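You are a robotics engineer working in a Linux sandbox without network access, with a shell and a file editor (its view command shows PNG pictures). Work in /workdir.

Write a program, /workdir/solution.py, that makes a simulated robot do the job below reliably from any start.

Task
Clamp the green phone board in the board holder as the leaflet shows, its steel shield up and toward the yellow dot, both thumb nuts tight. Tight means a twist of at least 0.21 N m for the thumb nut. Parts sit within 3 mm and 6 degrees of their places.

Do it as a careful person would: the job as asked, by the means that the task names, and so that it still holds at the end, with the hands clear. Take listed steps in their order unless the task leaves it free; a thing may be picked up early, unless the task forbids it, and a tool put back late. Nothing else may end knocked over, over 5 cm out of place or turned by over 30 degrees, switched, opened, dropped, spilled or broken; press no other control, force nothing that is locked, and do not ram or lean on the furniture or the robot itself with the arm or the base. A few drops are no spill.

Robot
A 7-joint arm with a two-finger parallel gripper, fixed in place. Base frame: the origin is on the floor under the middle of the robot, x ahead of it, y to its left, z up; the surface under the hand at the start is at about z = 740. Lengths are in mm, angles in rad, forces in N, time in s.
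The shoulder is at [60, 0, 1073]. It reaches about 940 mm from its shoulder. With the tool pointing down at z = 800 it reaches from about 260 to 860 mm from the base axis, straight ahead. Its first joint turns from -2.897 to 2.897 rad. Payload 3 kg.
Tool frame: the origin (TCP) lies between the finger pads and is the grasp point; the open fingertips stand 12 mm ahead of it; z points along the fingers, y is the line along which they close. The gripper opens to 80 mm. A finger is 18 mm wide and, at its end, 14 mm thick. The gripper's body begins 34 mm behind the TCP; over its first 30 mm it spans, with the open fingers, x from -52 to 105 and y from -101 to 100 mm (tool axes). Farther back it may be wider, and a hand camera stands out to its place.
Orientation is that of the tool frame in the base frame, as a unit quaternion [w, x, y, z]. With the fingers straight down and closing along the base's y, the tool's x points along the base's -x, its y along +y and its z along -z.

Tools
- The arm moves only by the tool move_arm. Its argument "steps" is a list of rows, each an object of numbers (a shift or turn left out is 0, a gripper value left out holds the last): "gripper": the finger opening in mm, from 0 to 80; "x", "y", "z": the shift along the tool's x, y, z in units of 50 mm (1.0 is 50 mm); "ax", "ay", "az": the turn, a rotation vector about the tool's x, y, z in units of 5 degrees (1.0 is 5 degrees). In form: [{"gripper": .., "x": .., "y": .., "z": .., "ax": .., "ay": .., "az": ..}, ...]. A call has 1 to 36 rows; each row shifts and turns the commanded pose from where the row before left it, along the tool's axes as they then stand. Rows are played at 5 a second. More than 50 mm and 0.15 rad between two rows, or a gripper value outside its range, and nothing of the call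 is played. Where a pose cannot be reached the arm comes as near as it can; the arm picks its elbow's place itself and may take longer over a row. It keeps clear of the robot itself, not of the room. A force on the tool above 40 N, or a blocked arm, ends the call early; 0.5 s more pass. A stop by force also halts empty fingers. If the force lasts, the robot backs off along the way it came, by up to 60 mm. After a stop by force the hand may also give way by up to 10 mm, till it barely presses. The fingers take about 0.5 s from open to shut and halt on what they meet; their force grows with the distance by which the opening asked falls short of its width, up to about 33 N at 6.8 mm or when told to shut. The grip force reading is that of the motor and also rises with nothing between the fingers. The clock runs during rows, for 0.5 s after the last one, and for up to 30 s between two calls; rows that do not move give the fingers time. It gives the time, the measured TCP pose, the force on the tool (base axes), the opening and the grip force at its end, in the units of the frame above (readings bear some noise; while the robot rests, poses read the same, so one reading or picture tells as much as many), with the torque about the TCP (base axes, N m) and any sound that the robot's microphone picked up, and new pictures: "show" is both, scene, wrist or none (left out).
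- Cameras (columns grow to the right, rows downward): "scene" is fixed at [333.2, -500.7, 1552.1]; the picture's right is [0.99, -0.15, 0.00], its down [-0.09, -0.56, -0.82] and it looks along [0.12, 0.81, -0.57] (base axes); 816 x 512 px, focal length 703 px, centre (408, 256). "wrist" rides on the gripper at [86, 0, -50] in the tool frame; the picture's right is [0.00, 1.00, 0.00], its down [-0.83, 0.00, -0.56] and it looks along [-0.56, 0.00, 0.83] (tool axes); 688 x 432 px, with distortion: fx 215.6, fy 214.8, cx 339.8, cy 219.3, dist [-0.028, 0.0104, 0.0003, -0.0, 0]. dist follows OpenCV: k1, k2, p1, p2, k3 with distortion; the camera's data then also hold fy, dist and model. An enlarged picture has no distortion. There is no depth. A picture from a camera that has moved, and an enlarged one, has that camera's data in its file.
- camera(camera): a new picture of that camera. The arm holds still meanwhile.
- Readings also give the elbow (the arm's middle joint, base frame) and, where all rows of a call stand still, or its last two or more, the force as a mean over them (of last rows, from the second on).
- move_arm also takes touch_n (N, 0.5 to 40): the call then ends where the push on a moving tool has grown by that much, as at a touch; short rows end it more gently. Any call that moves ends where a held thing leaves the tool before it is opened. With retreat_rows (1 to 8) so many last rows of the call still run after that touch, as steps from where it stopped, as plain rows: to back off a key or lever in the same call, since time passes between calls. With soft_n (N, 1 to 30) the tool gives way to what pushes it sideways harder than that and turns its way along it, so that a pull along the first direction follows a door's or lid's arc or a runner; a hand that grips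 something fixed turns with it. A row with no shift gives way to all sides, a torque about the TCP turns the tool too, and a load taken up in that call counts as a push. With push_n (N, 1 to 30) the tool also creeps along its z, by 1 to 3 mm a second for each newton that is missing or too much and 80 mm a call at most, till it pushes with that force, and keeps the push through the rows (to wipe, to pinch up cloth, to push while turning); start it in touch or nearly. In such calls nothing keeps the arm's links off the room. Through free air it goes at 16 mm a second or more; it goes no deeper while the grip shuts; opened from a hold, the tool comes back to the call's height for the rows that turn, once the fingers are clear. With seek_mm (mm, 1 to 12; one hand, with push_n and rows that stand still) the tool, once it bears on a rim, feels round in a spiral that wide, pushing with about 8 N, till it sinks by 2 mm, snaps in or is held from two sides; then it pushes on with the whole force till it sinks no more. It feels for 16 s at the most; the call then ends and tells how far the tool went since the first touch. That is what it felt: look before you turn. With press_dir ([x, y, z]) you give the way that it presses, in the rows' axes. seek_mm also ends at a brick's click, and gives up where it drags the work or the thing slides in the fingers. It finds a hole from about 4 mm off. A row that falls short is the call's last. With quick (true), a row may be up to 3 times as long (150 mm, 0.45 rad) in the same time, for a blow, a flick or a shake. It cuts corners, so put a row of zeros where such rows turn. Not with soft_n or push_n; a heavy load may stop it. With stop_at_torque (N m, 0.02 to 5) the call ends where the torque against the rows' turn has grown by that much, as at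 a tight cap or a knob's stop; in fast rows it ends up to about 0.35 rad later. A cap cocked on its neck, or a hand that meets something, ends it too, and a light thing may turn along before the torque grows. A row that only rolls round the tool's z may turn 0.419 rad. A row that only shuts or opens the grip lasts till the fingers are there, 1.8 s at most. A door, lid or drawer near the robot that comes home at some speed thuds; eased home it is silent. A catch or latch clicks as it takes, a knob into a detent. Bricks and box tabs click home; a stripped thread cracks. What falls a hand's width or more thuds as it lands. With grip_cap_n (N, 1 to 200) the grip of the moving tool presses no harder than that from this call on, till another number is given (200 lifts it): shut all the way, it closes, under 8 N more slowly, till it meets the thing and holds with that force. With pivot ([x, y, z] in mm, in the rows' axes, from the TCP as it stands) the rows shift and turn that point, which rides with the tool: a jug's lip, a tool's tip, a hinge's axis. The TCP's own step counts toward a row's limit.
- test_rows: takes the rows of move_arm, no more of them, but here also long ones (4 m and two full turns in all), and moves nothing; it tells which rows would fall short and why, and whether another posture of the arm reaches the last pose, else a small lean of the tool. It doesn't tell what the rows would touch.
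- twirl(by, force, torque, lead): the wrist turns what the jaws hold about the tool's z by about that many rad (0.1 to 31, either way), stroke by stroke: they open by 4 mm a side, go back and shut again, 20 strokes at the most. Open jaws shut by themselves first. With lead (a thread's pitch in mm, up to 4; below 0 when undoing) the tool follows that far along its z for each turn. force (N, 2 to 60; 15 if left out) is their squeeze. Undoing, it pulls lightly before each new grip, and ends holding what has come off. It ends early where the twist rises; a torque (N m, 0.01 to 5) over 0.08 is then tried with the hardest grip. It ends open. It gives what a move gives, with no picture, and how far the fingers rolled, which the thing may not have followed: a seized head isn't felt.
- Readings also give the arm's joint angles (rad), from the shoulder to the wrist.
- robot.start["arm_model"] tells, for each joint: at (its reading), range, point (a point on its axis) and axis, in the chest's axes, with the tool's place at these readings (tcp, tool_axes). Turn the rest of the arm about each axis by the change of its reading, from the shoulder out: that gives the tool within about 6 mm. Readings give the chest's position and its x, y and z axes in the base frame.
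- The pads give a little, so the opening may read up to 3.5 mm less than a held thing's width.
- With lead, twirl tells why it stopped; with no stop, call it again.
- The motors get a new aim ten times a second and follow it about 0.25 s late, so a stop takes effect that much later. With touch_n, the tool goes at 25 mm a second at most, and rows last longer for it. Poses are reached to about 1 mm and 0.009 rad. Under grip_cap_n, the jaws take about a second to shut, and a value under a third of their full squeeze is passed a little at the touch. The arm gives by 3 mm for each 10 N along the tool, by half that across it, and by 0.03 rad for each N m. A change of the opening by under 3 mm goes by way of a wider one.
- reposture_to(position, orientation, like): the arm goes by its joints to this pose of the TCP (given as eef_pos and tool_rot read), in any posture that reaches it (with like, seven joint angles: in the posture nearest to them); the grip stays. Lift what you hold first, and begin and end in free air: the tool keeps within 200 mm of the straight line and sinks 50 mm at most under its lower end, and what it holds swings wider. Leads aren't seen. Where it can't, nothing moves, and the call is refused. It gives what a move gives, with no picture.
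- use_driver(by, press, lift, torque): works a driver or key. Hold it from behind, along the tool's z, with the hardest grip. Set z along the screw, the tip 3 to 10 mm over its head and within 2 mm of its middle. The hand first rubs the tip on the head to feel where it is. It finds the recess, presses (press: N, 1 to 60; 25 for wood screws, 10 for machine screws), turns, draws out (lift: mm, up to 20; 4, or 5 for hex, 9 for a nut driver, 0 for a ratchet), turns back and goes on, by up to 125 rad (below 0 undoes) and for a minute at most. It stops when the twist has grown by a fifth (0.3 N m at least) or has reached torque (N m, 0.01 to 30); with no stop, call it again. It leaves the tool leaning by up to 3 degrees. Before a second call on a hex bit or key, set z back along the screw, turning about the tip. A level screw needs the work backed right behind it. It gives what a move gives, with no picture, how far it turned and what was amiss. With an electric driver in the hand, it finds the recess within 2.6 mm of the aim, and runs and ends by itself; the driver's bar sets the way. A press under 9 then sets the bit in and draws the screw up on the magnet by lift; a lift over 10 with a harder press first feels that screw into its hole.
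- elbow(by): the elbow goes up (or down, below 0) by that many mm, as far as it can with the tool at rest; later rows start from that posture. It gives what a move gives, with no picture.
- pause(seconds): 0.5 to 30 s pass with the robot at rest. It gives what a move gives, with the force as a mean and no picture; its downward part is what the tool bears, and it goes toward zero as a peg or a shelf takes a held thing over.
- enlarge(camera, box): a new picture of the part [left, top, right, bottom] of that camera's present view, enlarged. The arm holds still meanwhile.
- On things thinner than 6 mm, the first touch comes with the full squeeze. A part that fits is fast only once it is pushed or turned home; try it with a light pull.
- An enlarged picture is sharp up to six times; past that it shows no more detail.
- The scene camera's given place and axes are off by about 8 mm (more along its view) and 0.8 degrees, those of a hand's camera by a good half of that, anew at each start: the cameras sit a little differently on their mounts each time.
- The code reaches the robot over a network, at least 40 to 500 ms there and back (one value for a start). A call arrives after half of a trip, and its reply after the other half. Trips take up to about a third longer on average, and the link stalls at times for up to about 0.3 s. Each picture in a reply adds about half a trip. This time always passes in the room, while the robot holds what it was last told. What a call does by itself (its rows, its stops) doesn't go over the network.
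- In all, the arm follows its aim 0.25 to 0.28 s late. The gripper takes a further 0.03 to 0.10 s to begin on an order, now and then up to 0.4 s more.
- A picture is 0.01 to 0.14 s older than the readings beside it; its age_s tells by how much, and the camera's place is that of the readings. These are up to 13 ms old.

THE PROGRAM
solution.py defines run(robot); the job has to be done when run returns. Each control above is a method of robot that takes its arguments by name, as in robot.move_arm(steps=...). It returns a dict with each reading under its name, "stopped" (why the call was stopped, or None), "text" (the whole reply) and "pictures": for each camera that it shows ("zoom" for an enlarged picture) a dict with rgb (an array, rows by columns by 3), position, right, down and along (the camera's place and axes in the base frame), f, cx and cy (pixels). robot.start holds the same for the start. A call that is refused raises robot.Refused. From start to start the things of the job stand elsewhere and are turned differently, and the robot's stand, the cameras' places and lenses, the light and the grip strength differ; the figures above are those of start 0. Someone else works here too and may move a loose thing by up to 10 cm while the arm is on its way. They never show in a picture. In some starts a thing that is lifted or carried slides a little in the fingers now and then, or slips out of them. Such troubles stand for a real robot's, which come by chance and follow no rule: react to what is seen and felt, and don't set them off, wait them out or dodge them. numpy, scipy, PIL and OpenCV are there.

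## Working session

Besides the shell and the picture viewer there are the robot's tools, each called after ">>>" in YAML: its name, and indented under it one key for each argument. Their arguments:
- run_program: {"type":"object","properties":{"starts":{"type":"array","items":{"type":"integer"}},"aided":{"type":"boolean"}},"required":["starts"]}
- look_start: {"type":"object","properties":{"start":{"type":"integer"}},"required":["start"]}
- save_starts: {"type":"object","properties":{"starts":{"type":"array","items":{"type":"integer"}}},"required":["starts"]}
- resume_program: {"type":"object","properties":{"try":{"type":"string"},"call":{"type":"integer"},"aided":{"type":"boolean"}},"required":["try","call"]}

Start 0 reads:
time: 0.0
eef_pos: [171.7, 459.1, 1103.6]
tool_rot: [0.0, 0.0, 1.0, 0.0]
force: [0.4, 0.4, 0.3]
ft_torque: [0.0, 0.01, 0.05]
gripper_width: 80.2
finger_force: 0.1
joint angles: [1.326, -0.25, 0.005, 2.26, 0.002, 1.131, 1.332]
elbow: [58.4, 1.1, 1399.0]
chest position: [-0.0, -0.1, 1073.0]
chest axes: [[1.0, 0.0, 0.0], [0.0, 1.0, 0.0], [0.0, 0.0, 1.0]]
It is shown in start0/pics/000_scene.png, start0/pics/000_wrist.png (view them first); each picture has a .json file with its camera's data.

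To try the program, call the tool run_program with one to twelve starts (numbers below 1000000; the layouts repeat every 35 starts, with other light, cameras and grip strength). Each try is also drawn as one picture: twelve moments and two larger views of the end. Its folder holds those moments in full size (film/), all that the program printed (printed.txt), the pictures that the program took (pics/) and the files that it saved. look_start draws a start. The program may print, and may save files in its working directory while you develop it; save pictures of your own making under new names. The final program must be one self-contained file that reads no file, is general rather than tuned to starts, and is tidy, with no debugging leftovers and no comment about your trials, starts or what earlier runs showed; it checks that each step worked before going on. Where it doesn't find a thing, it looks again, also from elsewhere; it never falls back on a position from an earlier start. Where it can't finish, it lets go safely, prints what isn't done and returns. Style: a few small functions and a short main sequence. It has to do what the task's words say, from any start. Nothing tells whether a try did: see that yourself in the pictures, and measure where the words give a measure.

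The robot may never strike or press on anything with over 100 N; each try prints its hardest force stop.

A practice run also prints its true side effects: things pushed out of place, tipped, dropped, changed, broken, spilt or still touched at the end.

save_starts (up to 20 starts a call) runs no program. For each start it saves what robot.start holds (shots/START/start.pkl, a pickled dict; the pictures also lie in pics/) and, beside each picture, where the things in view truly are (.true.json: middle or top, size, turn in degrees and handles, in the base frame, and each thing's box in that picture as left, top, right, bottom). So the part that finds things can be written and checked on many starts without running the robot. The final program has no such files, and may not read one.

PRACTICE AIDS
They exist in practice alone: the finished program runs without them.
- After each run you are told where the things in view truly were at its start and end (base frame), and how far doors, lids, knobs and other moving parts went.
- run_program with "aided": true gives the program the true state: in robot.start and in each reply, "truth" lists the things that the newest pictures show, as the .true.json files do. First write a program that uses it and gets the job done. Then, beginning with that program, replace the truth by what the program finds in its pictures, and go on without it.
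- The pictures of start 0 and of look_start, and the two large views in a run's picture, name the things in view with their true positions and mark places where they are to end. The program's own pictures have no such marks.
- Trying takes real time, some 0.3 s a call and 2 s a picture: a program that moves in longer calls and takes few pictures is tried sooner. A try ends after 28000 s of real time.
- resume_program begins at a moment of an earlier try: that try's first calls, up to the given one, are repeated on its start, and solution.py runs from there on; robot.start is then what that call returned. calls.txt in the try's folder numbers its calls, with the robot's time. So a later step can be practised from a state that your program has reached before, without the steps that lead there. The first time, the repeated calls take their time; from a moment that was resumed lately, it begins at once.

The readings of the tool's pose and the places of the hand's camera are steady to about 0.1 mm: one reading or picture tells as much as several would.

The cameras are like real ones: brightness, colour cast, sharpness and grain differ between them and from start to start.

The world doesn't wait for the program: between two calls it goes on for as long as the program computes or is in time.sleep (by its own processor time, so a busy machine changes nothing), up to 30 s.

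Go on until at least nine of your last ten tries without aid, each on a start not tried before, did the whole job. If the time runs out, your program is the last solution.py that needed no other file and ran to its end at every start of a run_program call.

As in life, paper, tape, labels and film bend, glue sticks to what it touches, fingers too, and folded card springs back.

```bash
cd /workdir; ls -laR . | head -50; cat start0/pics/*.json; nproc; free -g
```

```text
.:
total 16
drwxr-xr-x  4 agent agent 4096 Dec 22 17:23 .
drwxr-xr-x 22 root  root  4096 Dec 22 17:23 ..
drwxr-xr-x  2 agent agent 4096 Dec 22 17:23 pics
drwxr-xr-x  3 agent agent 4096 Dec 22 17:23 start0

./pics:
total 8
drwxr-xr-x 2 agent agent 4096 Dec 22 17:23 .
drwxr-xr-x 4 agent agent 4096 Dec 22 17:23 ..

./start0:
total 12
drwxr-xr-x 3 agent agent 4096 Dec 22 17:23 .
drwxr-xr-x 4 agent agent 4096 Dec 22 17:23 ..
drwxr-xr-x 2 agent agent 4096 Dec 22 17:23 pics

./start0/pics:
total 1132
drwxr-xr-x 2 agent agent   4096 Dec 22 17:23 .
drwxr-xr-x 3 agent agent   4096 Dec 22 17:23 ..
-rw-r--r-- 1 agent agent    195 Jan  1  1970 000_scene.json
-rw-r--r-- 1 agent agent 657425 Jan  1  1970 000_scene.png
-rw-r--r-- 1 agent agent    268 Jan  1  1970 000_wrist.json
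-rw-r--r-- 1 agent agent 482427 Jan  1  1970 000_wrist.png
{"position": [333.2, -500.7, 1552.1], "right": [0.9888, -0.149, 0.0], "down": [-0.085, -0.5642, -0.8212], "along": [0.1224, 0.8121, -0.5706], "f": 703.4, "cx": 408.0, "cy": 256.0, "age_s": 0.056}{"position": [86.0, 458.5, 1155.3], "right": [0.0007, 1.0, -0.0022], "down": [0.8267, 0.0007, 0.5627], "along": [0.5627, -0.0023, -0.8267], "f": 215.6, "cx": 339.8, "cy": 219.3, "fy": 214.8, "dist": [-0.028, 0.0104, 0.0003, -0.0, 0], "model": "radial", "age_s": 0.033}2
               total        used        free      shared  buff/cache   available
Mem:               3           0           3           0           0           3
Swap:              0           0           0
```

View /workdir/start0/pics/000_scene.png

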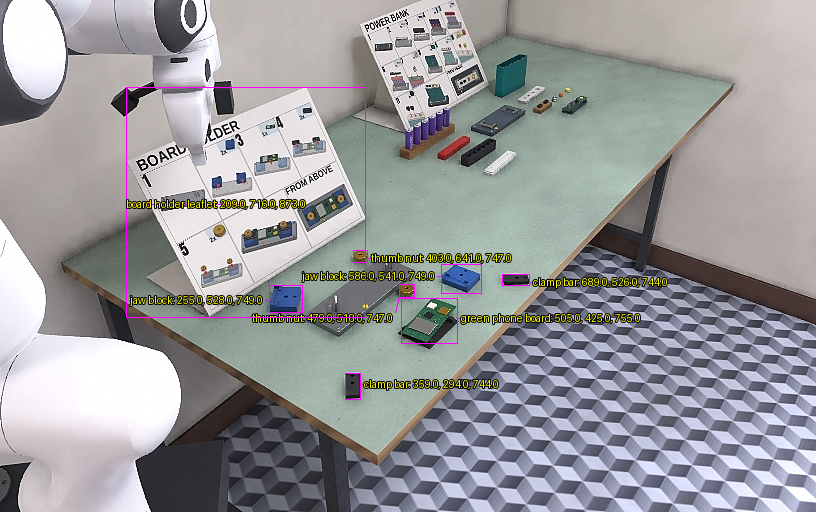

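View /workdir/start0/pics/000_wrist.png

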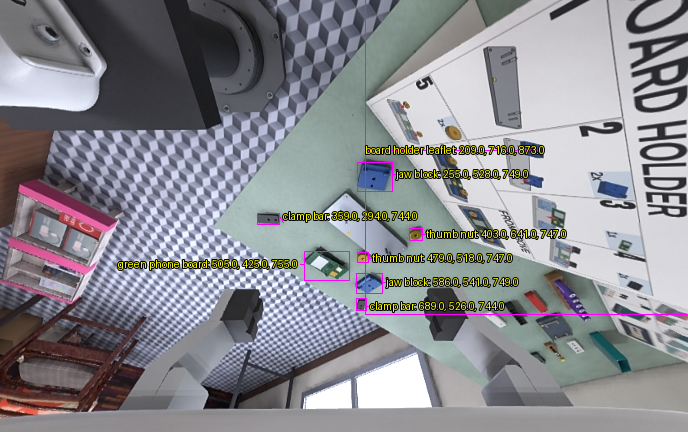

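```bash
cd /workdir; cat > solution.py <<'EOF'
import numpy as np, pickle
def run(robot):
    s = robot.start
    print({k:v for k,v in s.items() if k not in('pictures',)})
    for box in ([120,80,380,320],[130,140,260,240],[200,120,330,220],[170,215,300,315],[240,165,370,265],[260,240,400,350],[385,270,485,350],[430,250,540,310]):
        r = robot.enlarge(camera='scene', box=box)
        p=r['pictures']['zoom']
        print({k:(v if k!='rgb' else v.shape) for k,v in p.items()})
    print(r['text'], r.keys())
    for box in ([310,150,430,270],[370,0,688,260]):
        r = robot.enlarge(camera='wrist', box=box)
        p=r['pictures']['zoom']
        print({k:(v if k!='rgb' else v.shape) for k,v in p.items()})
EOF
```

```text
(no output)
```

>>> run_program:
  starts: [0]
  aided: true

```text
start 0: the program ran to its end; ended at 3 s after 10 calls; force stops 0; side effects: none; picture: runs/001_start0/film.png
truly, at the start (base frame, mm): jaw block middle [255.0, 528.0, 749.0], turned -10.0 degrees; clamp bar middle [359.0, 294.0, 744.0], turned 85.0 degrees; jaw block middle [586.0, 541.0, 749.0], turned 48.0 degrees; clamp bar middle [689.0, 526.0, 744.0], turned -6.0 degrees; green phone board middle [505.0, 425.0, 755.0], turned 51.0 degrees; thumb nut middle [479.0, 518.0, 747.0], turned 121.0 degrees; thumb nut middle [403.0, 641.0, 747.0], turned -17.0 degrees; board holder leaflet middle [209.0, 716.0, 873.0], turned 43.0 degrees
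truly, at the end (base frame, mm): jaw block middle [255.0, 528.0, 749.0], turned -10.0 degrees; clamp bar middle [359.0, 294.0, 744.0], turned 85.0 degrees; jaw block middle [586.0, 541.0, 749.0], turned 48.0 degrees; clamp bar middle [689.0, 526.0, 744.0], turned -6.0 degrees; green phone board middle [505.0, 425.0, 755.0], turned 51.0 degrees; thumb nut middle [479.0, 518.0, 747.0], turned 121.0 degrees; thumb nut middle [403.0, 641.0, 747.0], turned -17.0 degrees; board holder leaflet middle [209.0, 716.0, 873.0], turned 43.0 degrees
 'rgb': (512, 816, 3)}
{'position': array([ 333.2, -500.7, 1552.1]), 'right': array([ 0.9888, -0.149 ,  0.    ]), 'down': array([-0.085 , -0.5642, -0.8212]), 'along': array([ 0.1224,  0.8121, -0.5706]), 'f': 3601.2, 'cx': 1498.6, 'cy': 593.9, 'age_s': 0.056, 'rgb': (512, 816, 3)}
{'position': array([ 333.2, -500.7, 1552.1]), 'right': array([ 0.9888, -0.149 ,  0.    ]), 'down': array([-0.085 , -0.5642, -0.8212]), 'along': array([ 0.1224,  0.8121, -0.5706]), 'f': 3601.2, 'cx': 1140.2, 'cy': 696.3, 'age_s': 0.06, 'rgb': (512, 816, 3)}
{'position': array([ 333.2, -500.7, 1552.1]), 'right': array([ 0.9888, -0.149 ,  0.    ]), 'down': array([-0.085 , -0.5642, -0.8212]), 'along': array([ 0.1224,  0.8121, -0.5706]), 'f': 3601.2, 'cx': 1293.8, 'cy': 209.9, 'age_s': 0.064, 'rgb': (512, 816, 3)}
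{'position': array([ 333.2, -500.7, 1552.1]), 'right': array([ 0.9888, -0.149 ,  0.    ]), 'down': array([-0.085 , -0.5642, -0.8212]), 'along': array([ 0.1224,  0.8121, -0.5706]), 'f': 3601.2, 'cx': 935.4, 'cy': 465.9, 'age_s': 0.067, 'rgb': (512, 816, 3)}
{'position': array([ 333.2, -500.7, 1552.1]), 'right': array([ 0.9888, -0.149 ,  0.    ]), 'down': array([-0.085 , -0.5642, -0.8212]), 'along': array([ 0.1224,  0.8121, -0.5706]), 'f': 3273.8, 'cx': 771.1, 'cy': 74.5, 'age_s': 0.081, 'rgb': (512, 816, 3)}
{'position': array([ 333.2, -500.7, 1552.1]), 'right': array([ 0.9888, -0.149 ,  0.    ]), 'down': array([-0.085 , -0.5642, -0.8212]), 'along': array([ 0.1224,  0.8121, -0.5706]), 'f': 4501.5, 'cx': 235.2, 'cy': -89.6, 'age_s': 0.095, 'rgb': (512, 816, 3)}
{'position': array([ 333.2, -500.7, 1552.1]), 'right': array([ 0.9888, -0.149 ,  0.    ]), 'down': array([-0.085 , -0.5642, -0.8212]), 'along': array([ 0.1224,  0.8121, -0.5706]), 'f': 5217.6, 'cx': -163.2, 'cy': 78.0, 'age_s': 0.098, 'rgb': (512, 816, 3)}
7.42 times; it has an f, cx and cy of its own dict_keys(['stopped', 'text', '7.42 times; it has an f, cx and cy of its own', 'truth', 'pictures'])
{'position': array([  86. ,  458.6, 1155.3]), 'right': array([ 7.0e-04,  1.0e+00, -2.2e-03]), 'down': array([8.267e-01, 6.000e-04, 5.627e-01]), 'along': array([ 0.5627, -0.0022, -0.8267]), 'f': 769.7, 'cx': 235.0, 'cy': 250.3, 'age_s': 0.023, 'rgb': (433, 688, 3)}
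{'position': array([  86. ,  458.5, 1155.2]), 'right': array([ 7.0e-04,  1.0e+00, -2.2e-03]), 'down': array([8.267e-01, 7.000e-04, 5.627e-01]), 'along': array([ 0.5627, -0.0023, -0.8267]), 'f': 351.2, 'cx': 103.8, 'cy': 365.5, 'age_s': 0.026, 'rgb': (433, 688, 3)}
```

>>> save_starts:
  starts: [0,1,2,3,4,5,6,7,8,9,10,11,12,13,14,15,16,17,18,19]

```text
shots/0: start.pkl, pics/000_scene.true.json, pics/000_wrist.true.json
shots/1: start.pkl, pics/000_scene.true.json, pics/000_wrist.true.json
shots/2: start.pkl, pics/000_scene.true.json, pics/000_wrist.true.json
shots/3: start.pkl, pics/000_scene.true.json, pics/000_wrist.true.json
shots/4: start.pkl, pics/000_scene.true.json, pics/000_wrist.true.json
shots/5: start.pkl, pics/000_scene.true.json, pics/000_wrist.true.json
shots/6: start.pkl, pics/000_scene.true.json, pics/000_wrist.true.json
shots/7: start.pkl, pics/000_scene.true.json, pics/000_wrist.true.json
shots/8: start.pkl, pics/000_scene.true.json, pics/000_wrist.true.json
shots/9: start.pkl, pics/000_scene.true.json, pics/000_wrist.true.json
shots/10: start.pkl, pics/000_scene.true.json, pics/000_wrist.true.json
shots/11: start.pkl, pics/000_scene.true.json, pics/000_wrist.true.json
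shots/12: start.pkl, pics/000_scene.true.json, pics/000_wrist.true.json
shots/13: start.pkl, pics/000_scene.true.json, pics/000_wrist.true.json
shots/14: start.pkl, pics/000_scene.true.json, pics/000_wrist.true.json
shots/15: start.pkl, pics/000_scene.true.json, pics/000_wrist.true.json
shots/16: start.pkl, pics/000_scene.true.json, pics/000_wrist.true.json
shots/17: start.pkl, pics/000_scene.true.json, pics/000_wrist.true.json
shots/18: start.pkl, pics/000_scene.true.json, pics/000_wrist.true.json
shots/19: start.pkl, pics/000_scene.true.json, pics/000_wrist.true.json
```

```bash
cd /workdir; ls -R runs/001_start0 shots/1; head -c 6000 runs/001_start0/printed.txt; cat shots/0/pics/000_scene.true.json; cat runs/001_start0/calls.txt
```

```text
runs/001_start0:
calls.txt
film
film.png
pics
printed.txt
solution.py

runs/001_start0/film:
00_0s.png
01_0s.png
02_0s.png
03_0s.png
04_0s.png
05_0s.png
06_3s.png
07_3s.png
08_3s.png
09_3s.png
10_3s.png
11_3s.png

runs/001_start0/pics:
000_scene.json
000_scene.png
000_wrist.json
000_wrist.png
001_zoom.json
001_zoom.png
002_zoom.json
002_zoom.png
003_zoom.json
003_zoom.png
004_zoom.json
004_zoom.png
005_zoom.json
005_zoom.png
006_zoom.json
006_zoom.png
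007_zoom.json
007_zoom.png
008_zoom.json
008_zoom.png
009_zoom.json
009_zoom.png
010_zoom.json
010_zoom.png

shots/1:
pics
start.pkl

shots/1/pics:
000_scene.json
000_scene.png
000_scene.true.json
000_wrist.json
000_wrist.png
000_wrist.true.json
{'stopped': None, 'text': 'time: 0.0\neef_pos: [171.7, 459.1, 1103.6]\ntool_rot: [0.0, 0.0, 1.0, 0.0]\nforce: [0.4, 0.4, 0.3]\nft_torque: [0.0, 0.01, 0.05]\ngripper_width: 80.2\nfinger_force: 0.1\njoint angles: [1.326, -0.25, 0.005, 2.26, 0.002, 1.131, 1.332]\nelbow: [58.4, 1.1, 1399.0]\nchest position: [-0.0, -0.1, 1073.0]\nchest axes: [[1.0, 0.0, 0.0], [0.0, 1.0, 0.0], [0.0, 0.0, 1.0]]', 'time': 0.0, 'eef_pos': [171.7, 459.1, 1103.6], 'tool_rot': [0.0, 0.0, 1.0, 0.0], 'force': [0.4, 0.4, 0.3], 'ft_torque': [0.0, 0.01, 0.05], 'gripper_width': 80.2, 'finger_force': 0.1, 'joint angles': [1.326, -0.25, 0.005, 2.26, 0.002, 1.131, 1.332], 'elbow': [58.4, 1.1, 1399.0], 'chest position': [-0.0, -0.1, 1073.0], 'chest axes': [[1.0, 0.0, 0.0], [0.0, 1.0, 0.0], [0.0, 0.0, 1.0]], 'truth': [{'name': 'jaw block', 'centre': [255.0, 528.0, 749.0], 'size': [50.0, 58.0, 18.0], 'yaw': -10.0, 'tilt': 0, 'foot_top_z': [740.0, 758.0]}, {'name': 'clamp bar', 'centre': [359.0, 294.0, 744.0], 'size': [48.0, 24.0, 8.0], 'yaw': 85.0, 'tilt': 0, 'foot_top_z': [740.0, 748.0]}, {'name': 'jaw block', 'centre': [586.0, 541.0, 749.0], 'size': [50.0, 58.0, 18.0], 'yaw': 48.0, 'tilt': 0, 'foot_top_z': [740.0, 758.0]}, {'name': 'clamp bar', 'centre': [689.0, 526.0, 744.0], 'size': [48.0, 24.0, 8.0], 'yaw': -6.0, 'tilt': 0, 'foot_top_z': [740.0, 748.0]}, {'name': 'green phone board', 'centre': [505.0, 425.0, 755.0], 'size': [110.0, 50.0, 6.0], 'yaw': 51.0, 'tilt': 0, 'foot_top_z': [752.0, 758.0]}, {'name': 'thumb nut', 'centre': [479.0, 518.0, 747.0], 'size': [28.0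, 28.0, 14.0], 'yaw': 121.0, 'tilt': 0, 'foot_top_z': [740.0, 754.0]}, {'name': 'thumb nut', 'centre': [403.0, 641.0, 747.0], 'size': [28.0, 28.0, 14.0], 'yaw': -17.0, 'tilt': 0, 'foot_top_z': [740.0, 754.0]}, {'name': 'board holder leaflet', 'centre': [209.0, 716.0, 873.0], 'size': [420.0, 193.0, 265.0], 'yaw': 43.0, 'tilt': 0, 'foot_top_z': [740.0, 1005.0]}], 'arm_model': {'at': [1.32697, -0.24958, 0.00471, 2.26055, 0.00122, 1.13062, 1.33099], 'range': [[-2.86234, 2.86234], [-1.72788, 1.72788], [-2.86234, 2.86234], [0.10472, 3.03687], [-2.86234, 2.86234], [-0.57596, 3.12414], [-3.64774, 2.07694]], 'point': [[60.0, 0.0, 0.0], [60.0, 0.0, 0.0], [41.2, -75.7, 306.2], [60.1, 1.9, 326.6], [150.8, 373.6, 237.6], [150.8, 373.6, 237.6], [171.8, 459.0, 130.6]], 'axis': [[0.0, 0.0, 1.0], [-0.9704, 0.2414, 0.0], [-0.0596, -0.2396, 0.969], [-0.9715, 0.237, -0.0011], [0.2149, 0.8788, -0.4261], [-0.9714, 0.2375, -0.0001], [0.0001, -0.0001, -1.0]], 'slides': [False, False, False, False, False, False, False], 'tcp': [171.8, 459.0, 30.6], 'tool_axes': [[-1.0, 0.0, -0.0001], [0.0, 1.0, -0.0001], [0.0001, -0.0001, -1.0]]}}
{'position': array([ 333.2, -500.7, 1552.1]), 'right': array([ 0.9888, -0.149 ,  0.    ]), 'down': array([-0.085 , -0.5642, -0.8212]), 'along': array([ 0.1224,  0.8121, -0.5706]), 'f': 1500.5, 'cx': 745.1, 'cy': 375.5, 'age_s': 0.109, 'rgb': (512, 816, 3)}
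{'position': array([ 333.2, -500.7, 1552.1]), 'right': array([ 0.9888, -0.149 ,  0.    ]), 'down': array([-0.085 , -0.5642, -0.8212]), 'along': array([ 0.1224,  0.8121, -0.5706]), 'f': 3601.2, 'cx': 1498.6, 'cy': 593.9, 'age_s': 0.056, 'rgb': (512, 816, 3)}
{'position': array([ 333.2, -500.7, 1552.1]), 'right': array([ 0.9888, -0.149 ,  0.    ]), 'down': array([-0.085 , -0.5642, -0.8212]), 'along': array([ 0.1224,  0.8121, -0.5706]), 'f': 3601.2, 'cx': 1140.2, 'cy': 696.3, 'age_s': 0.06, 'rgb': (512, 816, 3)}
{'position': array([ 333.2, -500.7, 1552.1]), 'right': array([ 0.9888, -0.149 ,  0.    ]), 'down': array([-0.085 , -0.5642, -0.8212]), 'along': array([ 0.1224,  0.8121, -0.5706]), 'f': 3601.2, 'cx': 1293.8, 'cy': 209.9, 'age_s': 0.064, 'rgb': (512, 816, 3)}
{'position': array([ 333.2, -500.7, 1552.1]), 'right': array([ 0.9888, -0.149 ,  0.    ]), 'down': array([-0.085 , -0.5642, -0.8212]), 'along': array([ 0.1224,  0.8121, -0.5706]), 'f': 3601.2, 'cx': 935.4, 'cy': 465.9, 'age_s': 0.067, 'rgb': (512, 816, 3)}
{'position': array([ 333.2, -500.7, 1552.1]), 'right': array([ 0.9888, -0.149 ,  0.    ]), 'down': array([-0.085 , -0.5642, -0.8212]), 'along': array([ 0.1224,  0.8121, -0.5706]), 'f': 3273.8, 'cx': 771.1, 'cy': 74.5, 'age_s': 0.081, 'rgb': (512, 816, 3)}
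{'position': array([ 333.2, -500.7, 1552.1]), 'right': array([ 0.9888, -0.149 ,  0.    ]), 'down': array([-0.085 , -0.5642, -0.8212]), 'along': array([ 0.1224,  0.8121, -0.5706]), 'f': 4501.5, 'cx': 235.2, 'cy': -89.6, 'age_s': 0.095, 'rgb': (512, 816, 3)}
{'position': array([ 333.2, -500.7, 1552.1]), 'right': array([ 0.9888, -0.149 ,  0.    ]), 'down': array([-0.085 , -0.5642, -0.8212]), 'along': array([ 0.1224,  0.8121, -0.5706]), 'f': 5217.6, 'cx': -163.2, 'cy': 78.0, 'age_s': 0.098, 'rgb': (512, 816, 3)}
7.42 times; it has an f, cx and cy of its own dict_keys(['stopped', 'text', '7.42 times; it has an f, cx and cy of its own', 'truth', 'pictures'])
{'position': array([  86. ,  458.6, 1155.3]), 'right': array([ 7.0e-04,  1.0e+00, -2.2e-03]), 'down': array([8.267e-01, 6.000e-04, 5.627e-01]), 'along': array([ 0.5627, -0.0022, -0.8267]), 'f': 769.7, 'cx': 235.0, 'cy': 250.3, 'age_s': 0.023, 'rgb': (433, 688, 3)}
{'position': array([  86. ,  458.5, 1155.2]), 'right': array([ 7.0e-04,  1.0e+00, -2.2e-03]), 'down': array([8.267e-01, 7.000e-04, 5.627e-01]), 'along': array([ 0.5627, -0.0023, -0.8267]), 'f': 351.2, 'cx': 103.8, 'cy': 365.5, 'age_s': 0.026, 'rgb': (433, 688, 3)}
{"time_s": 0.0, "things": [{"name": "jaw block", "centre": [255.0, 528.0, 749.0], "size": [50.0, 58.0, 18.0], "yaw": -10.0, "tilt": 0, "foot_top_z": [740.0, 758.0], "box": [269, 285, 302, 312]}, {"name": "clamp bar", "centre": [359.0, 294.0, 744.0], "size": [48.0, 24.0, 8.0], "yaw": 85.0, "tilt": 0, "foot_top_z": [740.0, 748.0], "box": [345, 373, 360, 399]}, {"name": "jaw block", "centre": [586.0, 541.0, 749.0], "size": [50.0, 58.0, 18.0], "yaw": 48.0, "tilt": 0, "foot_top_z": [740.0, 758.0], "box": [441, 264, 481, 293]}, {"name": "clamp bar", "centre": [689.0, 526.0, 744.0], "size": [48.0, 24.0, 8.0],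 "yaw": -6.0, "tilt": 0, "foot_top_z": [740.0, 748.0], "box": [502, 274, 529, 285]}, {"name": "green phone board", "centre": [505.0, 425.0, 755.0], "size": [110.0, 50.0, 6.0], "yaw": 51.0, "tilt": 0, "foot_top_z": [752.0, 758.0], "box": [401, 298, 457, 343]}, {"name": "thumb nut", "centre": [479.0, 518.0, 747.0], "size": [28.0, 28.0, 14.0], "yaw": 121.0, "tilt": 0, "foot_top_z": [740.0, 754.0], "box": [399, 284, 414, 297]}, {"name": "thumb nut", "centre": [403.0, 641.0, 747.0], "size": [28.0, 28.0, 14.0], "yaw": -17.0, "tilt": 0, "foot_top_z": [740.0, 754.0], "box": [353, 250, 367, 262]}, {"name": "board holder leaflet", "centre": [209.0, 716.0, 873.0], "size": [420.0, 193.0, 265.0], "yaw": 43.0, "tilt": 0, "foot_top_z": [740.0, 1005.0], "box": [126, 87, 365, 317]}]}1 0.1 s enlarge
2 0.4 s enlarge
3 0.7 s enlarge
4 0.9 s enlarge
5 1.2 s enlarge
6 1.5 s enlarge
7 1.8 s enlarge
8 2.0 s enlarge
9 2.3 s enlarge
10 2.6 s enlarge
```

View /workdir/runs/001_start0/pics/001_zoom.png

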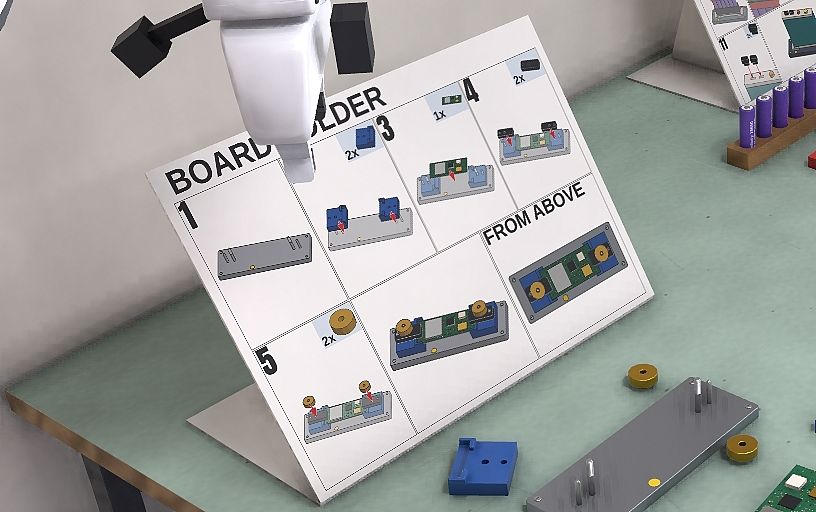

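View /workdir/runs/001_start0/pics/003_zoom.png

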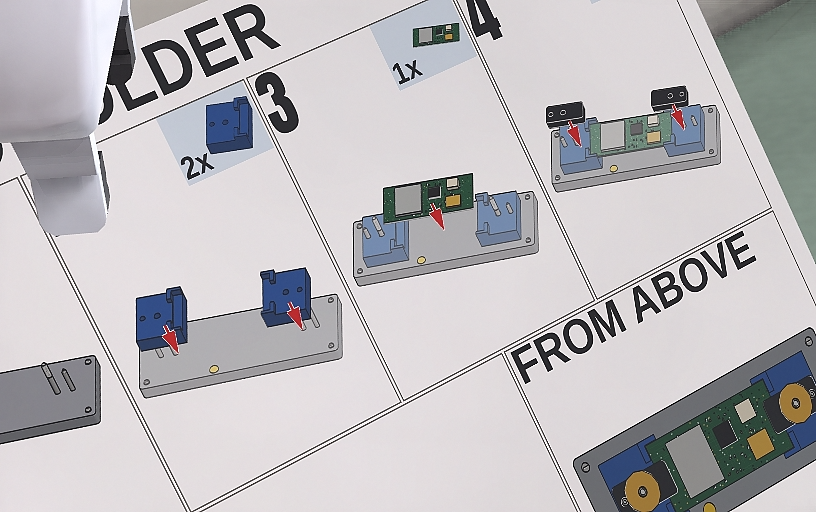

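View /workdir/runs/001_start0/pics/004_zoom.png

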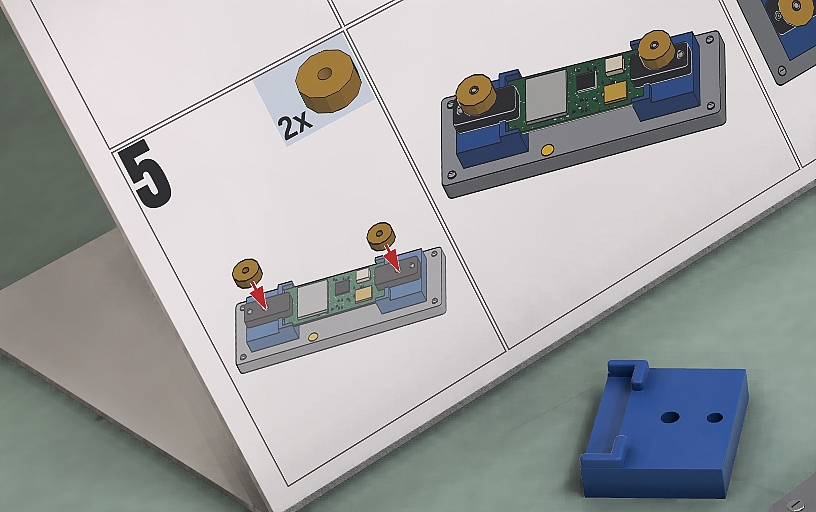

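View /workdir/runs/001_start0/pics/006_zoom.png

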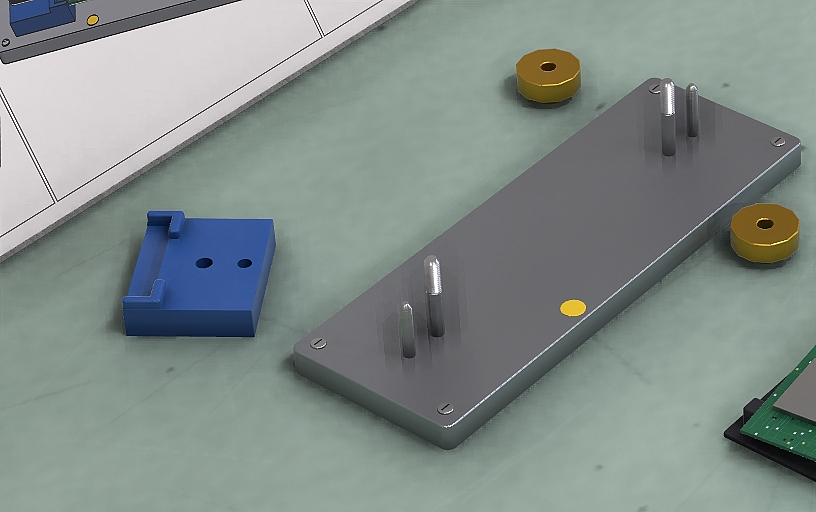

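View /workdir/runs/001_start0/pics/007_zoom.png

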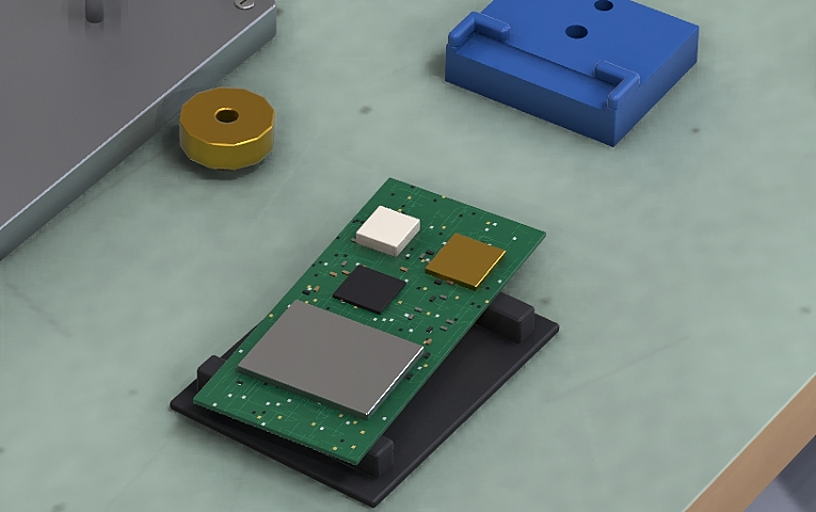

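View /workdir/runs/001_start0/pics/009_zoom.png

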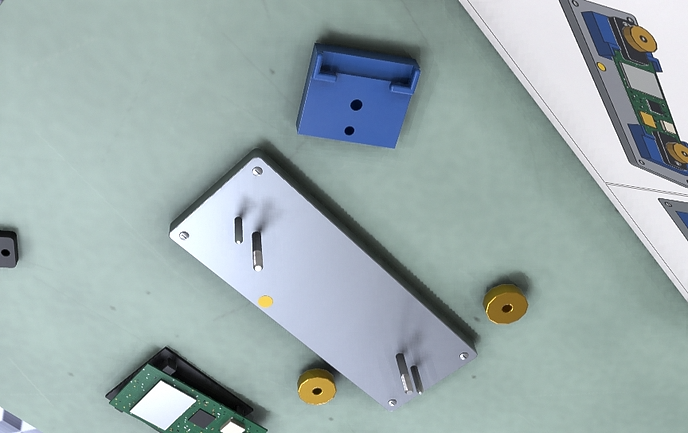

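```bash
cd /workdir; cat > /tmp/mont.py <<'EOF'
import cv2,sys,numpy as np
def mont(files,out,cols=3,scale=1.0):
    ims=[cv2.imread(f) if isinstance(f,str) else f for f in files]
    ims=[cv2.resize(i,None,fx=scale,fy=scale,interpolation=cv2.INTER_AREA) for i in ims]
    h=max(i.shape[0] for i in ims);w=max(i.shape[1] for i in ims)
    rows=(len(ims)+cols-1)//cols
    M=np.zeros((rows*h,cols*w,3),np.uint8)
    for k,i in enumerate(ims):
        M[k//cols*h:k//cols*h+i.shape[0],k%cols*w:k%cols*w+i.shape[1]]=i
    cv2.imwrite(out,M)
if __name__=='__main__':
    mont(sys.argv[4:],sys.argv[1],int(sys.argv[2]),float(sys.argv[3]))
EOF
mkdir -p tools view; cp /tmp/mont.py tools/
python tools/mont.py view/a.png 3 0.75 shots/{1,2,3,4,5,6,7,8,9}/pics/000_scene.png
python tools/mont.py view/b.png 3 0.85 shots/{1,2,3,4,5,6,7,8,9}/pics/000_wrist.png
python - <<'EOF'
import pickle,json,numpy as np
for i in range(20):
    s=pickle.load(open(f'shots/{i}/start.pkl','rb'))
    print(i,s['eef_pos'],s['tool_rot'],s['joint angles'],s['chest position'],s['pictures']['scene']['position'],round(s['pictures']['scene']['f']),round(s['pictures']['wrist']['f']))
    t=json.load(open(f'shots/{i}/pics/000_scene.true.json'))['things']
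    print('    ',[(x['name'][:5],[int(v) for v in x['centre']],int(x['yaw'])) for x in t])
print({tuple(x['size']) for i in range(20) for x in json.load(open(f'shots/{i}/pics/000_scene.true.json'))['things']})
EOF
python -c "import cv2,scipy,numpy,sys;print(cv2.__version__,scipy.__version__,numpy.__version__,sys.version)"
```

```text
0 [171.7, 459.1, 1103.6] [0.0, 0.0, 1.0, 0.0] [1.326, -0.25, 0.005, 2.26, 0.002, 1.131, 1.332] [-0.0, -0.1, 1073.0] [ 333.2 -500.7 1552.1] 703 216
     [('jaw b', [255, 528, 749], -10), ('clamp', [359, 294, 744], 85), ('jaw b', [586, 541, 749], 48), ('clamp', [689, 526, 744], -6), ('green', [505, 425, 755], 51), ('thumb', [479, 518, 747], 121), ('thumb', [403, 641, 747], -17), ('board', [209, 716, 873], 43)]
1 [221.7, 432.4, 1094.2] [0.0, 0.0, 1.0, 0.0] [1.204, -0.276, 0.009, 2.311, 0.002, 1.107, 1.211] [0.0, 0.0, 1073.1] [ 725.5   15.2 1564. ] 662 216
     [('jaw b', [379, 591, 749], -69), ('clamp', [436, 657, 744], 14), ('jaw b', [697, 348, 749], -118), ('clamp', [544, 339, 744], 140), ('green', [362, 473, 750], -49), ('thumb', [622, 442, 747], 43), ('thumb', [434, 511, 747], -19)]
2 [292.8, 361.5, 1005.8] [0.0, 0.0, 1.0, 0.0] [0.984, -0.265, 0.014, 2.543, 0.005, 0.864, 0.995] [-0.1, 0.0, 1072.9] [ 615.2 -157.5 1513.1] 698 216
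     [('jaw b', [593, 645, 749], 57), ('clamp', [555, 342, 744], 70), ('jaw b', [734, 332, 749], -47), ('clamp', [587, 261, 744], -47), ('green', [474, 407, 755], -48), ('thumb', [548, 484, 747], 28), ('thumb', [693, 391, 747], 174)]
3 [174.4, 390.5, 1101.4] [0.0, 0.0, 1.0, 0.0] [1.267, -0.456, 0.017, 2.456, 0.009, 1.141, 1.279] [0.2, 0.1, 1073.2] [ 653.8 -287.8 1527.9] 612 216
     [('jaw b', [568, 522, 749], 3), ('clamp', [597, 172, 744], 155), ('jaw b', [787, 154, 749], -13), ('clamp', [670, 255, 744], 100), ('green', [468, 297, 755], -38), ('thumb', [695, 422, 747], -125), ('thumb', [309, 422, 747], 105)]
4 [538.6, -103.3, 1054.2] [0.0, 0.0, 1.0, 0.0] [0.305, -0.175, -0.503, 2.288, -0.099, 1.009, -0.138] [0.2, 0.0, 1073.0] [ -41.3  490.3 1589.4] 590 216
     [('jaw b', [323, 469, 749], 55), ('clamp', [218, 457, 744], 71), ('jaw b', [599, 163, 749], 38), ('clamp', [612, 480, 744], -103), ('green', [455, 281, 750], -37), ('thumb', [519, 562, 747], -43), ('thumb', [553, 231, 747], 161)]
5 [230.9, 414.7, 998.8] [0.0, 0.0, 1.0, 0.0] [1.166, -0.199, 0.014, 2.496, 0.003, 0.845, 1.178] [0.1, -0.0, 1073.0] [ 901.6  -27.1 1313.6] 686 216
     [('jaw b', [499, 696, 749], 132), ('clamp', [302, 574, 744], 65), ('jaw b', [604, 399, 749], -114), ('clamp', [500, 318, 744], 15), ('green', [449, 417, 750], -55), ('thumb', [383, 668, 747], -58), ('thumb', [268, 669, 747], -159)]
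6 [375.5, 42.1, 1099.5] [0.0, 0.0, 1.0, 0.0] [0.26, -0.768, -0.108, 2.677, -0.08, 1.23, 0.208] [0.0, -0.1, 1073.0] [ 684.  -268.4 1496.6] 703 216
     [('jaw b', [624, 559, 749], 75), ('clamp', [454, 437, 744], -33), ('jaw b', [784, 310, 749], -145), ('clamp', [668, 257, 744], -76), ('green', [557, 314, 755], -64), ('thumb', [521, 560, 747], 163), ('thumb', [790, 219, 747], 174)]
7 [310.4, 448.3, 1085.7] [0.0, 0.0, 1.0, 0.0] [1.03, -0.112, 0.03, 2.161, 0.003, 1.093, 1.059] [0.1, -0.1, 1073.0] [ 611.5  -23.1 1545.3] 631 216
     [('jaw b', [416, 692, 749], 99), ('clamp', [309, 567, 744], -175), ('jaw b', [518, 321, 749], 139), ('clamp', [682, 448, 744], 162), ('green', [450, 444, 752], -33), ('thumb', [267, 525, 747], -114), ('thumb', [567, 561, 747], -125)]
8 [482.5, 182.5, 1017.3] [0.0, 0.0, 1.0, 0.0] [0.384, -0.192, 0.024, 2.436, 0.005, 0.899, 0.403] [0.0, -0.2, 1073.1] [ -75.5  583.1 1478.6] 681 216
     [('jaw b', [714, 364, 749], -101), ('clamp', [350, 528, 744], -101), ('jaw b', [606, 149, 749], 112), ('clamp', [483, 534, 744], -99), ('green', [491, 255, 751], -38), ('thumb', [525, 367, 747], -56), ('thumb', [356, 427, 747], 122)]
9 [343.4, 342.7, 1072.0] [0.0, 0.0, 1.0, 0.0] [0.88, -0.307, 0.0, 2.402, 0.0, 1.047, 0.88] [0.0, 0.0, 1072.9] [ -47.1  670.9 1576.6] 703 216
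     [('jaw b', [378, 704, 749], 88), ('clamp', [521, 725, 744], -76), ('jaw b', [599, 313, 749], -49), ('clamp', [503, 340, 744], 135), ('green', [427, 483, 755], -39), ('thumb', [533, 480, 747], -19), ('thumb', [291, 548, 747], -156)]
10 [323.0, 457.2, 1096.3] [0.0, 0.0, 1.0, 0.0] [1.016, -0.079, 0.031, 2.096, 0.003, 1.124, 1.047] [-0.1, 0.1, 1073.0] [ 508.9  774.6 1585.8] 703 216
     [('jaw b', [672, 439, 749], 36), ('clamp', [794, 425, 744], -15), ('jaw b', [848, 106, 749], -115), ('clamp', [731, 153, 744], 22), ('green', [598, 302, 755], -78), ('thumb', [829, 280, 747], 175), ('thumb', [637, 122, 747], 45)]
11 [425.9, 319.1, 1084.7] [0.0, 0.0, 1.0, 0.0] [0.712, -0.194, 0.005, 2.253, 0.002, 1.082, 0.716] [-0.1, -0.1, 1072.9] [-180.8  364.2 1400.6] 684 216
     [('jaw b', [431, 618, 749], 159), ('clamp', [571, 563, 744], -28), ('jaw b', [754, 335, 749], -27), ('clamp', [415, 454, 744], 177), ('green', [369, 390, 751], -42), ('thumb', [343, 528, 747], -96), ('thumb', [275, 495, 747], -102)]
12 [94.7, 533.9, 1102.4] [0.0, 0.0, 1.0, 0.0] [1.372, -0.061, 0.133, 2.058, 0.009, 1.145, 1.499] [-0.0, 0.0, 1073.0] [ 433.9 -440.  1596.2] 703 216
     [('jaw b', [427, 690, 749], 63), ('clamp', [200, 675, 744], 148), ('jaw b', [561, 534, 749], -36), ('clamp', [447, 286, 744], 155), ('green', [274, 474, 755], -33), ('thumb', [203, 548, 747], -59), ('thumb', [325, 555, 747], -94)]
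13 [70.0, 401.6, 1015.5] [0.0, 0.0, 1.0, 0.0] [1.236, -0.389, 0.309, 2.615, 0.147, 0.906, 1.431] [-0.0, -0.0, 1073.0] [-225.6  356.9 1912.2] 703 216
     [('jaw b', [470, 744, 749], -62), ('clamp', [399, 546, 744], -23), ('jaw b', [671, 323, 749], -60), ('clamp', [431, 362, 744], 125), ('green', [516, 430, 751], -44), ('thumb', [312, 563, 747], 126), ('thumb', [678, 464, 747], -53)]
14 [282.5, 394.7, 1001.9] [0.0, 0.0, 1.0, 0.0] [1.038, -0.19, 0.019, 2.478, 0.005, 0.855, 1.054] [0.1, 0.0, 1072.9] [ 656.1 -261.  1458.5] 701 216
     [('jaw b', [504, 529, 749], 16), ('clamp', [646, 253, 744], -30), ('jaw b', [747, 302, 749], 50), ('clamp', [593, 182, 744], -25), ('green', [530, 328, 755], -40), ('thumb', [405, 373, 747], -139), ('thumb', [575, 375, 747], 3)]
15 [-119.5, 455.4, 1007.3] [0.0, 0.0, 1.0, 0.0] [1.201, -0.126, 0.737, 2.353, 0.108, 0.885, 1.866] [0.0, 0.1, 1073.0] [ 657.3  321.3 1557.8] 569 216
     [('jaw b', [-3, 693, 749], -128), ('clamp', [2, 500, 744], -44), ('jaw b', [420, 472, 749], 162), ('clamp', [346, 603, 744], 92), ('green', [144, 530, 752], -19), ('thumb', [39, 438, 747], 57), ('thumb', [216, 753, 747], -2)]
16 [524.0, 31.2, 1086.7] [0.0, 0.0, 1.0, 0.0] [0.045, -0.258, 0.021, 2.314, 0.005, 1.087, 0.063] [0.1, -0.1, 1072.9] [-122.8  779.9 1384.5] 703 216
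     [('jaw b', [431, 679, 749], 178), ('clamp', [639, 628, 744], 157), ('jaw b', [687, 436, 749], -5), ('clamp', [756, 353, 744], 14), ('green', [437, 426, 755], -20), ('thumb', [514, 525, 747], 14), ('thumb', [657, 366, 747], 147)]
17 [104.6, 463.5, 1102.9] [0.0, 0.0, 1.0, 0.0] [1.272, -0.276, 0.188, 2.283, 0.056, 1.129, 1.429] [-0.1, -0.1, 1073.1] [ 746.   -50.4 1506.5] 613 216
     [('jaw b', [352, 589, 749], 144), ('clamp', [597, 466, 744], -129), ('jaw b', [629, 344, 749], 167), ('clamp', [444, 511, 744], -134), ('green', [385, 420, 754], -44), ('thumb', [232, 582, 747], 142), ('thumb', [649, 589, 747], 68)]
18 [423.6, 35.2, 1085.5] [0.0, 0.0, 1.0, 0.0] [0.094, -0.583, 0.002, 2.595, 0.002, 1.129, 0.096] [-0.0, -0.0, 1072.8] [ 891.  -174.5 1362.5] 703 216
     [('jaw b', [458, 491, 749], 53), ('clamp', [555, 575, 744], 133), ('jaw b', [709, 386, 749], 158), ('clamp', [554, 398, 744], -15), ('green', [418, 363, 752], -48), ('thumb', [389, 608, 747], -180), ('thumb', [289, 509, 747], 4)]
19 [483.6, 208.6, 1003.4] [0.0, 0.0, 1.0, 0.0] [0.456, -0.136, 0.002, 2.416, 0.0, 0.862, 0.459] [-0.0, 0.0, 1073.0] [ -54.4  374.9 1579.9] 703 216
     [('jaw b', [324, 587, 749], 13), ('clamp', [296, 486, 744], -133), ('jaw b', [661, 470, 749], -160), ('clamp', [717, 361, 744], -86), ('green', [379, 441, 754], -76), ('thumb', [419, 713, 747], -24), ('thumb', [563, 231, 747], 119)]
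{(420.0, 193.0, 265.0), (50.0, 58.0, 18.0), (28.0, 28.0, 14.0), (110.0, 50.0, 6.0), (48.0, 24.0, 8.0)}
4.12.0 1.16.1 2.3.5 3.13.15 (main, Aug  5 2026, 12:25:43) [GCC 15.3.0]
```

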